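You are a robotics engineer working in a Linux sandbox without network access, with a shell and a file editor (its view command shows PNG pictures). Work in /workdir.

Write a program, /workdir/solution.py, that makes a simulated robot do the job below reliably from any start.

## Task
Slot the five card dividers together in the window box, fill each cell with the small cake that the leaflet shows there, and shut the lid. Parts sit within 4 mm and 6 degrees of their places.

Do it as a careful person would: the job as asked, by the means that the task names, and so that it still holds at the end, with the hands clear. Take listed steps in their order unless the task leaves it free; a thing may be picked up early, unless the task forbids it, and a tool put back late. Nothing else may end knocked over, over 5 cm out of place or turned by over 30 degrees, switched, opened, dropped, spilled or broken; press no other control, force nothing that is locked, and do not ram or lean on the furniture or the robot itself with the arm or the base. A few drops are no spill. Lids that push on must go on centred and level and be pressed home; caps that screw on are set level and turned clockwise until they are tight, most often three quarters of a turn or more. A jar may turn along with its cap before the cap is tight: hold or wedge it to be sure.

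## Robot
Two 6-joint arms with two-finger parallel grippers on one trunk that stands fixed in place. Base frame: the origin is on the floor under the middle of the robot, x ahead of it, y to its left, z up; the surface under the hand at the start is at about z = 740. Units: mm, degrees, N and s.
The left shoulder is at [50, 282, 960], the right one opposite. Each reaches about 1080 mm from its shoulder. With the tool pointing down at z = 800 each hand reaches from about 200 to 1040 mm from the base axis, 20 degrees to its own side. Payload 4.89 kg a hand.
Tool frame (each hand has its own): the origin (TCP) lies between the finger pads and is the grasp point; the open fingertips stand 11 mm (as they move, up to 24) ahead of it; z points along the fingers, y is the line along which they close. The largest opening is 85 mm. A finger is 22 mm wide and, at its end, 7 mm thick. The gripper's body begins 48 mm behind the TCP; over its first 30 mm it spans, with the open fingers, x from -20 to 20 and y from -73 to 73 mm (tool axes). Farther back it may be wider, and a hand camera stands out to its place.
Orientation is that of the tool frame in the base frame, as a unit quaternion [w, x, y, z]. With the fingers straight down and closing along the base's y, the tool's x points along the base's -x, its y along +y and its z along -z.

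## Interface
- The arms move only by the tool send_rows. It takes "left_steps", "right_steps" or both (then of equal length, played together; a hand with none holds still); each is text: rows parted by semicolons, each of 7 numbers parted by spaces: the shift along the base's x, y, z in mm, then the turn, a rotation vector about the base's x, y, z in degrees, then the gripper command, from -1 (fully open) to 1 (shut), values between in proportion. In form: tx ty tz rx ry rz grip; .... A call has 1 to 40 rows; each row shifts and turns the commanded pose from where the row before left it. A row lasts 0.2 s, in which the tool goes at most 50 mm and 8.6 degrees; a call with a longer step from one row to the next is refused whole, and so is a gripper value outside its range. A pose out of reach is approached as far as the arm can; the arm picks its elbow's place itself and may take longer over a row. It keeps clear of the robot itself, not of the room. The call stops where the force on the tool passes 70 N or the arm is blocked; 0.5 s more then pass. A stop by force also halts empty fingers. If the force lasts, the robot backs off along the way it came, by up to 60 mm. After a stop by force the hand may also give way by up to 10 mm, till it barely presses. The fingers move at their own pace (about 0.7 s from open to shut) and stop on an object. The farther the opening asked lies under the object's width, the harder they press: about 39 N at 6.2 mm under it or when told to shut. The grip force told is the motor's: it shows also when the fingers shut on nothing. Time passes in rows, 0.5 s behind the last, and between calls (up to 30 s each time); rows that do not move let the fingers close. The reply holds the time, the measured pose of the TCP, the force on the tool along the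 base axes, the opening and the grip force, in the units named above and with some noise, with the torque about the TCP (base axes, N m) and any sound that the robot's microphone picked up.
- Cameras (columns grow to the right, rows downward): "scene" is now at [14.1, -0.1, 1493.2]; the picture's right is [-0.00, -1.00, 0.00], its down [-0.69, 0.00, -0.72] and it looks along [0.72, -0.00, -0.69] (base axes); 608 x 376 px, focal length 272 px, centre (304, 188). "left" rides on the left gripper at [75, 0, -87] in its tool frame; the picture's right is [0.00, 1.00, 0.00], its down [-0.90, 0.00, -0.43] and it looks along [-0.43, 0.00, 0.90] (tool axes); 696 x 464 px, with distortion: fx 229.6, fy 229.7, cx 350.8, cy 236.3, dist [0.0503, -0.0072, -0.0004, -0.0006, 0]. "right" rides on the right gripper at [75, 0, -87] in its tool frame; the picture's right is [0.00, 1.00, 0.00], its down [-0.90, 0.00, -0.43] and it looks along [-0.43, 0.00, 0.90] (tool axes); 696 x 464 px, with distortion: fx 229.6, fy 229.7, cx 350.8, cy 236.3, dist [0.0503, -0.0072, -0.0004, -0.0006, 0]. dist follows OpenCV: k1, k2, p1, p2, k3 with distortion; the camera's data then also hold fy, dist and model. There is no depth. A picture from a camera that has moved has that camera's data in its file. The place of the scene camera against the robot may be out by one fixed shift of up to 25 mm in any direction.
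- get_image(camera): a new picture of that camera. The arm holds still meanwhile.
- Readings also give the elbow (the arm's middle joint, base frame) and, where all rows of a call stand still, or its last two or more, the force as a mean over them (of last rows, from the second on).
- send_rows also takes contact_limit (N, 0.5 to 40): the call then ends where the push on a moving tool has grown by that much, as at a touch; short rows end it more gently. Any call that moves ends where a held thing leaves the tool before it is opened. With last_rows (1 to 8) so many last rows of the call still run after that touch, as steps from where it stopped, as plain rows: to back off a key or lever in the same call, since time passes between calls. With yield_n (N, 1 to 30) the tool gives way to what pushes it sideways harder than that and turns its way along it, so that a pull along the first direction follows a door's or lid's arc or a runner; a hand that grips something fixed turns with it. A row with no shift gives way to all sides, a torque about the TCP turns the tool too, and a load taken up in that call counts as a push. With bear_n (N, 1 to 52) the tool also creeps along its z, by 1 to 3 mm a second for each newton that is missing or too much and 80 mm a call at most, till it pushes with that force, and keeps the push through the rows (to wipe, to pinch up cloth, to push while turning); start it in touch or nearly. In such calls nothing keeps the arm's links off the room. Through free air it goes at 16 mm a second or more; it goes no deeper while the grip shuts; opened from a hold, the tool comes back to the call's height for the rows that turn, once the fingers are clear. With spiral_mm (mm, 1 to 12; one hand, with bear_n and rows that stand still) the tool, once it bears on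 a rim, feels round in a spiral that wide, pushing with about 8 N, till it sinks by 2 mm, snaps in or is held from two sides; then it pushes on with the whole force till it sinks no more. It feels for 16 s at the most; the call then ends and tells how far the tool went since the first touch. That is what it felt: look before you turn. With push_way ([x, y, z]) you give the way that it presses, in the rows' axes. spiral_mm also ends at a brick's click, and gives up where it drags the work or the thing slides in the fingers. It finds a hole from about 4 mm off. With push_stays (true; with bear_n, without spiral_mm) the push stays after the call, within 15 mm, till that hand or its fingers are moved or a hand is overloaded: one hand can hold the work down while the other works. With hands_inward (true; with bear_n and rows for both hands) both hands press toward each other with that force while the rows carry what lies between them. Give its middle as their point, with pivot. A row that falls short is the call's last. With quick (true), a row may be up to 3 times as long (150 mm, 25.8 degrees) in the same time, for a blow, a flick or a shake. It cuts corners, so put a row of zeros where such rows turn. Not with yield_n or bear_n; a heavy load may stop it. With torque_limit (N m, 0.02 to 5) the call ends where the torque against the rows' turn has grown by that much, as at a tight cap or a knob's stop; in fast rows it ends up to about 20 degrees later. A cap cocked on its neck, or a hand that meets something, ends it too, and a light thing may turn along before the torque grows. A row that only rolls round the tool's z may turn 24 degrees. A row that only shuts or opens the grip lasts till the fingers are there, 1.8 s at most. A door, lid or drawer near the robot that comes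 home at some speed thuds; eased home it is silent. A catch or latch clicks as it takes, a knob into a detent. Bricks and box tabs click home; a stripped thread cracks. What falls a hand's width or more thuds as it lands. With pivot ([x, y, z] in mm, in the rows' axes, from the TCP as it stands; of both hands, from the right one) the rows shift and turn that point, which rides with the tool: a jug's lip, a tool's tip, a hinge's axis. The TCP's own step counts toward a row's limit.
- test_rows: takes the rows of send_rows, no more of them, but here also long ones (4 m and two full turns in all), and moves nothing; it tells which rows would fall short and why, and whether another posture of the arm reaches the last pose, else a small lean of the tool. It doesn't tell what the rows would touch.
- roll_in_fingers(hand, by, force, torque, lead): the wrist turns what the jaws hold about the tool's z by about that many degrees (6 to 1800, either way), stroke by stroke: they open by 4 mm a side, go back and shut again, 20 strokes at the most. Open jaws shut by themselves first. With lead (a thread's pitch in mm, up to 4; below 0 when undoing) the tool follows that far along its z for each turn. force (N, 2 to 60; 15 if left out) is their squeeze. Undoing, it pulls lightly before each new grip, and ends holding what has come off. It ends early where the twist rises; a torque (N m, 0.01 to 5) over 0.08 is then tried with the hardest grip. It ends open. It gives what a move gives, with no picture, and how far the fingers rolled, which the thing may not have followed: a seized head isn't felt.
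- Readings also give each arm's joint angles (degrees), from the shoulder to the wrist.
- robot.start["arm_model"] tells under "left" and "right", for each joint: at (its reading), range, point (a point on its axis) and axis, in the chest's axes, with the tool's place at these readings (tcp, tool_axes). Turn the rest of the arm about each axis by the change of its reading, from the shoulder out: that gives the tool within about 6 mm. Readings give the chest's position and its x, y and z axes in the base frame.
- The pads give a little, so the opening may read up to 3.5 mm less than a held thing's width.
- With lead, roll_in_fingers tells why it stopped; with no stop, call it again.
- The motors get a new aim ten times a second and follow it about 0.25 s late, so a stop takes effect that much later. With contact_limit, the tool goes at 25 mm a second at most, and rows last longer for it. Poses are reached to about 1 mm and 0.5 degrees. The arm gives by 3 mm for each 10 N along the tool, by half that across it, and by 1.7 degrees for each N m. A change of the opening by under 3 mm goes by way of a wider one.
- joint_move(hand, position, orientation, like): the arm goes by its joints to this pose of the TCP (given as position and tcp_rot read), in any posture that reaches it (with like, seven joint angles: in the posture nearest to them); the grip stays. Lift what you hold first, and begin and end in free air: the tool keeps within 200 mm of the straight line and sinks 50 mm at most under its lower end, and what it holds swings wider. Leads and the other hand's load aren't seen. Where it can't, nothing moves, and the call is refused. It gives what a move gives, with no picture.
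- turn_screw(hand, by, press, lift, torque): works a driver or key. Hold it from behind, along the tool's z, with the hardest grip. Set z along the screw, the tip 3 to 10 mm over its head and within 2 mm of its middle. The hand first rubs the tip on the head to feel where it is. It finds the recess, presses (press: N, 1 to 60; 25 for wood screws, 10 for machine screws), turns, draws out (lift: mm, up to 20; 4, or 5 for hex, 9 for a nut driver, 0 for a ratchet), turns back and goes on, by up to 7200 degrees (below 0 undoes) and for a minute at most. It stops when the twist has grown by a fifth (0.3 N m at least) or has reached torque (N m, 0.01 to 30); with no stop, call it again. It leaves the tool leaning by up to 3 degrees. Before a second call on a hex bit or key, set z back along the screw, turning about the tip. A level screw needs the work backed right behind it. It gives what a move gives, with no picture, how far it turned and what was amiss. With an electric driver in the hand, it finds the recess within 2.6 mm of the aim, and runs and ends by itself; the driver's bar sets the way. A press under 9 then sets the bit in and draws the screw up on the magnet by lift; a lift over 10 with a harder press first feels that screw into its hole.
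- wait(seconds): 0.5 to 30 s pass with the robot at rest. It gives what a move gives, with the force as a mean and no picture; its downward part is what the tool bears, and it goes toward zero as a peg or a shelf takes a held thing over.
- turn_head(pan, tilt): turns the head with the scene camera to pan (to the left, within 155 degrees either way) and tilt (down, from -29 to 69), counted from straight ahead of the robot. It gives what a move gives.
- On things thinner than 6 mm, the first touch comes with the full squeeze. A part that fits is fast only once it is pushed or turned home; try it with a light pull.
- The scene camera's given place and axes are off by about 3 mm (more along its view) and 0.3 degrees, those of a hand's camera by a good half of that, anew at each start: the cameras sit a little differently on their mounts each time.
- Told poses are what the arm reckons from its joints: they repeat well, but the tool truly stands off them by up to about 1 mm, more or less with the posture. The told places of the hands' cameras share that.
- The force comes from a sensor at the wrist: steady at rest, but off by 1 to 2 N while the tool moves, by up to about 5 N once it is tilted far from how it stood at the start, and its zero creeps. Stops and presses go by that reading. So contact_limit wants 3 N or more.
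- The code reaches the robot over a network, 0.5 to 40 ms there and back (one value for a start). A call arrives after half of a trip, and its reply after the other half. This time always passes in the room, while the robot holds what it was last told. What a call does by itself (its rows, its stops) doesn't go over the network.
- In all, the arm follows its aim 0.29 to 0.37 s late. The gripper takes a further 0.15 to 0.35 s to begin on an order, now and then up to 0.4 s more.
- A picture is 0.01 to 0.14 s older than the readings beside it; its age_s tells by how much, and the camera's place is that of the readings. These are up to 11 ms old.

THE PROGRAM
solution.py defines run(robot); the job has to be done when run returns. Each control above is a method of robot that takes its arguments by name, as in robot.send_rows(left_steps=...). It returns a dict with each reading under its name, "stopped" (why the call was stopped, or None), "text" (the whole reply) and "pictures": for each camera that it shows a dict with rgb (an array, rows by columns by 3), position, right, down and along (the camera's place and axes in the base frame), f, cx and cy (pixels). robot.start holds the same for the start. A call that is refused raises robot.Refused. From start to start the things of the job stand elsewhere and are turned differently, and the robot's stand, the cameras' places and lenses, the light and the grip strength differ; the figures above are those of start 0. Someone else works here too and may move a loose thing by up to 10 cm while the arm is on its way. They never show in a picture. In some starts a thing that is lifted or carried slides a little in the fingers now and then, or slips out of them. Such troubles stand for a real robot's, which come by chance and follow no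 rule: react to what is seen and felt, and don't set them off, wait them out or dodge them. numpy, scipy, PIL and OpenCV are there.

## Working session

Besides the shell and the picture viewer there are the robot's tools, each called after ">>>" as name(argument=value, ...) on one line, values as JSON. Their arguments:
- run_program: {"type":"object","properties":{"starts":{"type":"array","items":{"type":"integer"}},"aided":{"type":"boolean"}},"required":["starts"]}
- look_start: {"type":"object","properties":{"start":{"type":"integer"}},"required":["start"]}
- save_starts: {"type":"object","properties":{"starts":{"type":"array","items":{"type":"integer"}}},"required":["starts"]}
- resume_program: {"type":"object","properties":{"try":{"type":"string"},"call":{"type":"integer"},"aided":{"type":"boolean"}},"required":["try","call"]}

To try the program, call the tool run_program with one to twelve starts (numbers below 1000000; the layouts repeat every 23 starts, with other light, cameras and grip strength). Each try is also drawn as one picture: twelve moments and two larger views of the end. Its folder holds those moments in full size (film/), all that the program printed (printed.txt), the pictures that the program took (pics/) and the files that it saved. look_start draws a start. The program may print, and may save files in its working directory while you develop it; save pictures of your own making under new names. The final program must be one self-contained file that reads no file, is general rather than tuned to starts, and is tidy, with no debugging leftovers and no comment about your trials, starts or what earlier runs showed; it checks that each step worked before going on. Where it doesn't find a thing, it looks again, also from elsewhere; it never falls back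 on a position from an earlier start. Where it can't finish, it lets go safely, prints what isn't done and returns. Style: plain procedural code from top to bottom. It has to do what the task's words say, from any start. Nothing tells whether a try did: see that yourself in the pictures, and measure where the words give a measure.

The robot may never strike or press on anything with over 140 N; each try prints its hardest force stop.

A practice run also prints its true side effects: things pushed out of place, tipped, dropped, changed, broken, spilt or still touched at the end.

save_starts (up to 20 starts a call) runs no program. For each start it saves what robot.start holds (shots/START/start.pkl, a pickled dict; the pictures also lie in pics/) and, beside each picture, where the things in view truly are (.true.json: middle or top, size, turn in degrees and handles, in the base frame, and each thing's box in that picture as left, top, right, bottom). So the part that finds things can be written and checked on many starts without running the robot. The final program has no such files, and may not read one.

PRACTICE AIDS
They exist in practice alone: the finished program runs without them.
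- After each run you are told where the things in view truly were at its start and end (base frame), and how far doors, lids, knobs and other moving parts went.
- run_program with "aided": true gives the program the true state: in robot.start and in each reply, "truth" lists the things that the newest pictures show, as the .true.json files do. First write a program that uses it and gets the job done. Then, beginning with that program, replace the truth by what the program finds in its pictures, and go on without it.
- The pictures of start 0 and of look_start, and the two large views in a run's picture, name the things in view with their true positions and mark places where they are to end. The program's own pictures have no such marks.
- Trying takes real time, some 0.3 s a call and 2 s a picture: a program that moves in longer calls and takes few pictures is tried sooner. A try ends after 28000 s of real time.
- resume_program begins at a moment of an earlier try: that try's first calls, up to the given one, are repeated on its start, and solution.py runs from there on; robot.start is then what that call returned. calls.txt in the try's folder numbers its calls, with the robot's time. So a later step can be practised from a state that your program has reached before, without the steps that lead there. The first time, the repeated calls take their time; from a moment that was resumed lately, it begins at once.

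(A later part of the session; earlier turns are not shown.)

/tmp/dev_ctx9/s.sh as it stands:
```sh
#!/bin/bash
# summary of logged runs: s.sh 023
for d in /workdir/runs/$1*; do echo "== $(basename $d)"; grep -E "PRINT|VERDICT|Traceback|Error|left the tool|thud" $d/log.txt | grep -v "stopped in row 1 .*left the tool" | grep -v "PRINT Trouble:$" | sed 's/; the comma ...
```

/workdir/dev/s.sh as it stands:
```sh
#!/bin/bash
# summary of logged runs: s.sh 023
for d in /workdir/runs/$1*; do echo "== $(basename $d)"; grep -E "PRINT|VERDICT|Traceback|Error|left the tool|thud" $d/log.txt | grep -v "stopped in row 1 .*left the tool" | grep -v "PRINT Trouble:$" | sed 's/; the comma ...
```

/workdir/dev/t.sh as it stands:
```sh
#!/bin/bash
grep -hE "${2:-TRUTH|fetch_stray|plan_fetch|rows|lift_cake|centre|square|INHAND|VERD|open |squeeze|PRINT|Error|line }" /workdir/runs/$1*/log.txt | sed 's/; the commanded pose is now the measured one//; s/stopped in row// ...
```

```bash
cd /workdir; dev/s.sh 041 1000 | grep -v "PRINT the .* hand was stopped" | python3 -c "
import sys,re
for l in sys.stdin:
    if 'VERDICT' in l:
        bad=re.findall(r'!![^)]*\)',l); w=[[float(v) for v in m] for m in re.findall(r'\((-?[\d.]+),(-?[\d.]+)',l)]
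        print(l.split('lo(')[0],bad,'worst %.1f'%max((a*a+b*b)**.5 for a,b in w),'yaw',max(abs(int(y)) for y in re.findall(r'y(-?\d+) ',l)))
    else: print(l.rstrip()[:150])" ; grep -h "lid_angle" runs/041*/log.txt | awk '{printf "%s ",$NF}'
```

```text
== 041_start177
 252   327  PRINT the fingers closed on no cake
 692   897  VERDICT n=15  ['!!yam(-2.1,-2.6,0 t0)'] worst 3.3 yaw 0
== 041_start178
 304   426     rows left [649.3  57.1 786.4] F [ 1.8  0.8 -0.8] w 39.5 g 0.8 STOP  6 (left hand): the held thing left the tool
 625   856  VERDICT n=15  [] worst 3.1 yaw 1
== 041_start179
 306   421  PRINT a cake is not where it was
 581   765  VERDICT n=15  [] worst 1.6 yaw 1
== 041_start180
 115   188  PRINT the divider does not find its slots
 305   455    rows left [740.3 280.5 859.6] F [ 0.3  2.  -0.4] w 39.1 g 0.0 STOP  11 (left hand): the held thing left the tool
 446   618    rows left [719.9 239.5 859.5] F [ 0.3  1.8 -0.8] w 39.4 g 1.2 STOP  10 (left hand): the held thing left the tool
 721   953  VERDICT n=15  [] worst 1.8 yaw 1
== 041_start181
 273   345     rows left [673.5  -7.5 786.8] F [ 0.8 -0.9 -0.9] w 39.6 g 1.0 STOP  6 (left hand): the held thing left the tool
 321   394  PRINT the fingers closed on no cake
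 380   471  PRINT a cake is not where it was
 818  1008  VERDICT n=15  [] worst 1.4 yaw 1
== 041_start182
 524   716  VERDICT n=15  [] worst 2.0 yaw 1
== 041_start183
 148   185    rows right [787.5  22.8 858.1] F [ 0.8 -0.1 -1.5] w 39.2 g 0.1 STOP  8 (right hand): the held thing left the tool
 392   528  PRINT a cake is not where it was
 728   955  VERDICT n=15  [] worst 1.4 yaw 0
== 041_start184
 408   578    rows right [ 804.9 -159.3  860.2] F [-1.3  1.7  0.2] w 39.1 g 0.1 STOP  7 (right hand): the held thing left the tool
 633   836  PRINT a cake is not where it was
 685   891  PRINT a cake is not where it was
 764   979  PRINT a cake is not where it was
 816  1035  PRINT a cake is not where it was
 868  1088  PRINT a cake is not where it was
 981  1237  VERDICT n=15  [] worst 3.2 yaw 0
== 041_start185
  89   132    rows left [742.4 450.3 789.2] F [0.7 0.3 0.4] w 39.5 g 0.9 STOP  6 (left hand): the held thing left the tool
 332   477  PRINT the divider does not sit in its place
 415   589  PRINT the divider does not find its slots
 492   677  PRINT the fingers closed on no divider
 551   742  PRINT the fingers closed on no divider
 612   801  PRINT the fingers closed on no divider
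 612   801  PRINT Given up: the fingers closed on no divider. Not done: 1 dividers, 10 cakes and the lid.
 615   805  VERDICT n=15  ['!!sh(283.4,-41.4,-18 y-1 t140)', '!!ste(-56.4,-65.5,-2 t0)', '!!ste(-180.1,23.3,-2 t0)', '!!ses(372.7,151.5,-2 t0)', '!!ses(-208.8,192.9,-14 t0)', '!!coc(-208.4,6.0,-2 t0)', '!!coc(448.2,46.5,-14 t0)', '!!cho(-254.6,139.8,-2 t0)', '!!cho(-292.2,27.4,-2 t0)', '!!yam(281.1,-24.8,-14 t0)', '!!yam(327.3,123.6,-14 t180)'] worst 450.6 yaw 1
== 041_start186
 358   466  PRINT a cake is not where it was
 528   711  VERDICT n=15  [] worst 3.1 yaw 0
== 041_start187
 451   613  VERDICT n=15  [] worst 1.9 yaw 1
== 041_start188
 300   408    rows left [812.1 109.8 819.5] F [ 0.2 -0.2  0.5] w 42.9 g 0.0 STOP  6 (left hand): the held thing left the tool
 304   410  PRINT the cake does not go down into its cell
 516   680    rows left [749.8  53.4 807.9] F [-0.4 -1.1  0.3] w 39.7 g 0.0 STOP  10 (left hand): the held thing left the tool
 581   749    rows left [814.4 -65.7 857.8] F [-0.2 -0.6 -0.1] w 39.7 g 0.2 STOP  24 (left hand): the held thing left the tool
 755   946    rows right [ 800.4 -143.3  860.7] F [ 0.2 -0.3  1.6] w 42.3 g 0.1 STOP  15 (right hand): the held thing left the tool
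 941  1151  VERDICT n=15  [] worst 2.9 yaw 1
0.00 0.00 0.00 0.00 0.00 0.00 0.00 0.00 0.00 0.00 0.00 
```

```bash
cd /workdir; awk '$1>=290 && $1<=495' runs/041_start185/log.txt | grep -v "^            <" | sed 's/; the commanded pose is now the measured one//; s/stopped in row//; s/(.* hand): the force on the tool changed.*/touch/' | cut -c1-200
```

```text
 291   396   fit_frame 1 [ 711.7 -215.1   -0.5] moved [-1.2 -2.  -0.5] q0.42 TRUE(short [ 711. -213.  772.] yaw0 t8)
 296   399   rows right [ 692.6 -215.6  790.8] F [-0.4 -0.6  0.4] w 17.9 g 0.0 
 300   405  lower_card <card 90 [ 712.9 -215.1   -0. ] hand> right [-20.   0.  -0.]
 303   412   INHAND short divider [ 2.2  0.6 -7.3] tilt 7
 303   412   fit_frame 1 [755.  140.4 -88.5] moved [ 0.6 -0.7  0.1] q0.64 TRUE(windo [756. 141. 775.] yaw-89 t0) TRUE(long  [755. 141. 769.] yaw-89 t0) TRUE(short [756. 111. 769.] yaw1 t0)
 305   416   rows right [739.2  58.9 829.5] F [-0.7 -0.1  0.3] w 2.3 g 21.4 
 308   421   INHAND short divider [ 2.   1.2 -6.9] tilt 7
 308   421   fit_frame 1 [754.6 140.8 -88.6] moved [-0.5  0.4 -0. ] q0.60 TRUE(windo [756. 141. 775.] yaw-89 t0) TRUE(long  [755. 141. 769.] yaw-89 t0) TRUE(short [756. 111. 769.] yaw1 t0)
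 310   427    rows right [737.2  50.6 812.4] F [ 0.2 -0.2  1. ] w 2.3 g 21.5 STOP  15 touch
 312   433    rows right [737.8  51.9 815.5] F [-0.6 -0.7  1.9] w 2.3 g 21.3 STOP  13 touch
 314   438    rows right [737.6  49.8 815.5] F [-0.8  0.4  0.5] w 2.3 g 22.0 STOP  13 touch
 316   443    rows right [737.9  52.2 814.2] F [-0.9 -0.9  1.4] w 2.3 g 21.4 STOP  14 touch
 318   448    rows right [737.1  48.4 814. ] F [-0.4 -0.6  0.5] w 2.3 g 21.5 STOP  14 touch
 320   453    rows right [737.4  53.2 813.4] F [-1.1 -0.6  1. ] w 2.3 g 21.6 STOP  14 touch
 322   460    rows right [737.9  47.5 801.2] F [0.1 0.  1. ] w 2.3 g 21.5 STOP  23 touch
 324   468    rows right [736.9  48.  801. ] F [-0.9  0.4  1.7] w 2.3 g 22.1 STOP  22 touch
 324   468   = sink 7.68 
 328   472   fit_frame 1 [751.4 138.6 -89.4] moved [-3.2 -2.2 -0.8] q0.48 TRUE(windo [752. 140. 775.] yaw-89 t0) TRUE(long  [752. 139. 769.] yaw-89 t0) TRUE(short [752. 109. 769.] yaw0 t0)
 328   472   press_card <card 90 [ 712.9 -215.1   -0. ] loose>
 330   475    rows right [752.2  49.  831.4] F [-2.2 -0.4  5.2] w 0.0 g 16.7 
 331   476    rows right [752.1  49.3 831.6] F [-0.5 -0.5  1.9] w 0.0 g 17.3 STOP  3 touch
 332   477    fit_frame 1 [752.3  48.9   0.7] moved [-0.1  0.3  0.1] q0.50 TRUE(short [754.  49. 790.] yaw2 t21)
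 332   477   = note_card None 90.0 loose off [-0.   0.   0.1] proud 25.4
 332   477  PRINT Trouble:
 332   477  PRINT the divider does not sit in its place
 332   477  take_stock
 332   477   free_hand left
 333   478   free_hand right
 335   480   look_round
 362   508    fit_frame 5 [750.8 139.1 -89.1] moved [-1.2  2.1  0.9] q0.42 
 362   513    = note_cakes True 
 372   529   fit_frame 3 [751.  139.  -89.2] moved [ 0.2 -0.2 -0.2] q0.53 
 372   529    fit_frame 1 [752.3 139.3 -89.6] moved [ 1.3  0.3 -0.3] q0.49 TRUE(windo [752. 140. 775.] yaw-89 t0) TRUE(long  [752. 139. 769.] yaw-89 t0)
 372   529   = note_card None 0.0 box off [ 0.  0. -0.] proud 0.0
 372   529    fit_frame 1 [750.  228.5   0.5] moved [ 0.3 -0.5 -0.3] q0.62 TRUE(short [751. 229. 769.] yaw1 t1)
 372   529   = note_card None -90.0 box off [ 0.  -0.  -0.3] proud 0.0
 372   529    fit_frame 1 [750.8 169.2   1.8] moved [0.2 0.2 1. ] q0.61 TRUE(short [752. 169. 769.] yaw1 t3)
 372   529   = note_card None -30.0 box off [0. 0. 1.] proud 0.0
 372   529    fit_frame 1 [751.6 108.7   0.3] moved [ 0.2 -0.3 -0.4] q0.63 TRUE(short [752. 109. 769.] yaw0 t0)
 372   529   = note_card None 30.0 box off [ 0.  -0.  -0.4] proud 0.0
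 372   529    fit_frame 1 [752.3  49.1   1.6] moved [0.1 0.1 0.9] q0.55 TRUE(short [754.  49. 790.] yaw2 t21)
 372   529   = note_card None 90.0 loose off [0.  0.  0.9] proud 25.4
 381   538  take_card <card 90 [ 712.9 -215.1   -0. ] loose> right [-20.   0.  -0.]
 387   546   rows right [732.4  48.4 818.8] F [-0.6 -0.1  0.6] w 17.9 g 0.0 
 391   550  lower_card <card 90 [ 712.9 -215.1   -0. ] hand> right [-20.   0.  -0.]
 394   553   INHAND short divider [-0.5  0.5  4.3] tilt 21
 394   553   fit_frame 1 [751.5 139.3 -89.1] moved [0.5 0.3 0.1] q0.62 TRUE(windo [752. 140. 775.] yaw-89 t0) TRUE(long  [752. 139. 769.] yaw-89 t0)
 396   556   rows right [735.2  58.4 830.1] F [-0.5 -0.4  0.9] w 2.3 g 21.8 
 399   561   INHAND short divider [-1.3  0.4  3.9] tilt 21
 399   561   fit_frame 1 [751.  139.6 -89.1] moved [-0.6  0.3  0. ] q0.61 TRUE(windo [752. 140. 775.] yaw-89 t0) TRUE(long  [752. 139. 769.] yaw-89 t0)
 401   564    rows right [732.5  49.5 818.6] F [-0.7 -0.4  1. ] w 2.3 g 21.4 STOP  11 touch
 403   567    rows right [732.7  49.6 818.7] F [-0.6 -0.4  0.7] w 2.3 g 21.3 STOP  11 touch
 405   570    rows right [733.5  48.6 818.7] F [-0.7  0.4  0.6] w 2.3 g 21.3 STOP  11 touch
 407   574    rows right [732.2  51.4 818.5] F [-0.7 -0.1  0.8] w 2.3 g 21.6 STOP  11 touch
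 409   577    rows right [733.4  48.1 827.7] F [-0.5  0.1  0.8] w 2.3 g 21.4 STOP  5 touch
 411   582    rows right [732.3  52.3 818.3] F [-0.6 -0.5  1. ] w 2.3 g 21.6 STOP  10 touch
 413   585    rows right [733.1  46.  827.6] F [-0.8 -0.4  1.5] w 2.3 g 21.1 STOP  5 touch
 415   589    rows right [733.1  49.2 818.5] F [-1.2  0.   1.6] w 2.3 g 20.9 STOP  10 touch
 415   589   = sink 25.18 
 415   589  PRINT Trouble:
 415   589  PRINT the divider does not find its slots
 415   589  take_stock
 415   589   free_hand left
 416   590   free_hand right
 419   597     rows right [ 694.5 -214.8  823.9] F [3.3 0.  6.5] w 2.3 g 20.8 
 420   598     rows right [ 692.2 -214.4  817.6] F [-0.8  0.7  0.6] w 2.3 g 21.3 STOP  3 touch
 422   600     rows right [ 693.1 -214.7  817.1] F [-0.1 -0.2  0.1] w 2.3 g 21.1 STOP  6 touch
 424   603     rows right [ 692.5 -215.4  815.7] F [-0.5 -0.5  0.8] w 2.3 g 21.0 STOP  7 touch
 426   605     rows right [ 692.8 -213.8  815.4] F [-0.2 -0.4  0.8] w 2.3 g 21.0 STOP  7 touch
 428   607     rows right [ 693.1 -216.8  815. ] F [-0.5 -0.1  0.1] w 2.3 g 21.2 STOP  7 touch
 430   610     rows right [ 692.5 -212.3  805.1] F [-1.1 -0.1  1.2] w 2.3 g 21.2 STOP  13 touch
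 432   613     rows right [ 692.4 -217.8  815. ] F [-0.8 -0.6  1. ] w 2.3 g 21.8 STOP  6 touch
 434   615     rows right [ 693.3 -211.7  814.7] F [-0.2  0.   1.5] w 2.3 g 21.2 STOP  6 touch
 434   615    = sink 23.88 
 436   617   look_round
 462   641    fit_frame 5 [750.5 140.2 -89.2] moved [-1.5  3.2  0.8] q0.43 
 462   647    = note_cakes True 
 472   659   fit_frame 3 [751.1 140.2 -89.2] moved [ 0.5  0.1 -0. ] q0.55 
 472   659    fit_frame 1 [752.5 139.  -89.4] moved [ 1.5 -1.2 -0.1] q0.49 TRUE(windo [752. 141. 775.] yaw-89 t0) TRUE(long  [753. 140. 769.] yaw-89 t0)
 472   659   = note_card None 0.0 box off [ 0. -0. -0.] proud 0.0
 472   659    fit_frame 1 [749.3 230.4   1. ] moved [-0.5  0.2  0.2] q0.69 TRUE(short [751. 230. 769.] yaw1 t3)
 472   659   = note_card None -90.0 box off [-0.   0.   0.2] proud 0.0
 472   659    fit_frame 1 [748.8 170.2   2.2] moved [-1.9 -0.   1.4] q0.56 TRUE(short [752. 170. 769.] yaw1 t3)
 472   659   = note_card None -30.0 box off [-0.  -0.   1.4] proud 0.0
 472   659    fit_frame 1 [749.5 109.2   0.6] moved [-2.  -1.1 -0.1] q0.63 TRUE(short [753. 110. 769.] yaw0 t3)
 472   659   = note_card None 30.0 box off [-0.  -0.  -0.1] proud 0.0
 481   667  take_card <card 90 [ 712.9 -215.1   -0. ] rack> right [-20.   0.  -0.]
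 485   672   fit_frame 1 [ 711.1 -217.1    0.2] moved [-1.8 -2.   0.2] q0.13 
 490   676   rows right [ 693.1 -217.5  791. ] F [-0.5 -0.8  0.8] w 17.5 g 0.0 
 492   677  PRINT Trouble:
 492   677  PRINT the fingers closed on no divider
 492   677  take_stock
 492   677   free_hand left
 493   678   free_hand right
 495   680   look_round
```

```bash
cd /workdir; ls; wc -l dev/p*.py
```

```text
dev
pics
runs
shots
solution.py
start0
    33 dev/p0_head.py
   120 dev/p1_geom.py
   148 dev/p2_clear.py
   251 dev/p3_move.py
   159 dev/p4_see.py
   168 dev/p5_find.py
   257 dev/p6_cakes.py
   373 dev/p7_plan.py
   245 dev/p8_look.py
   515 dev/p9_act.py
  2269 total
```

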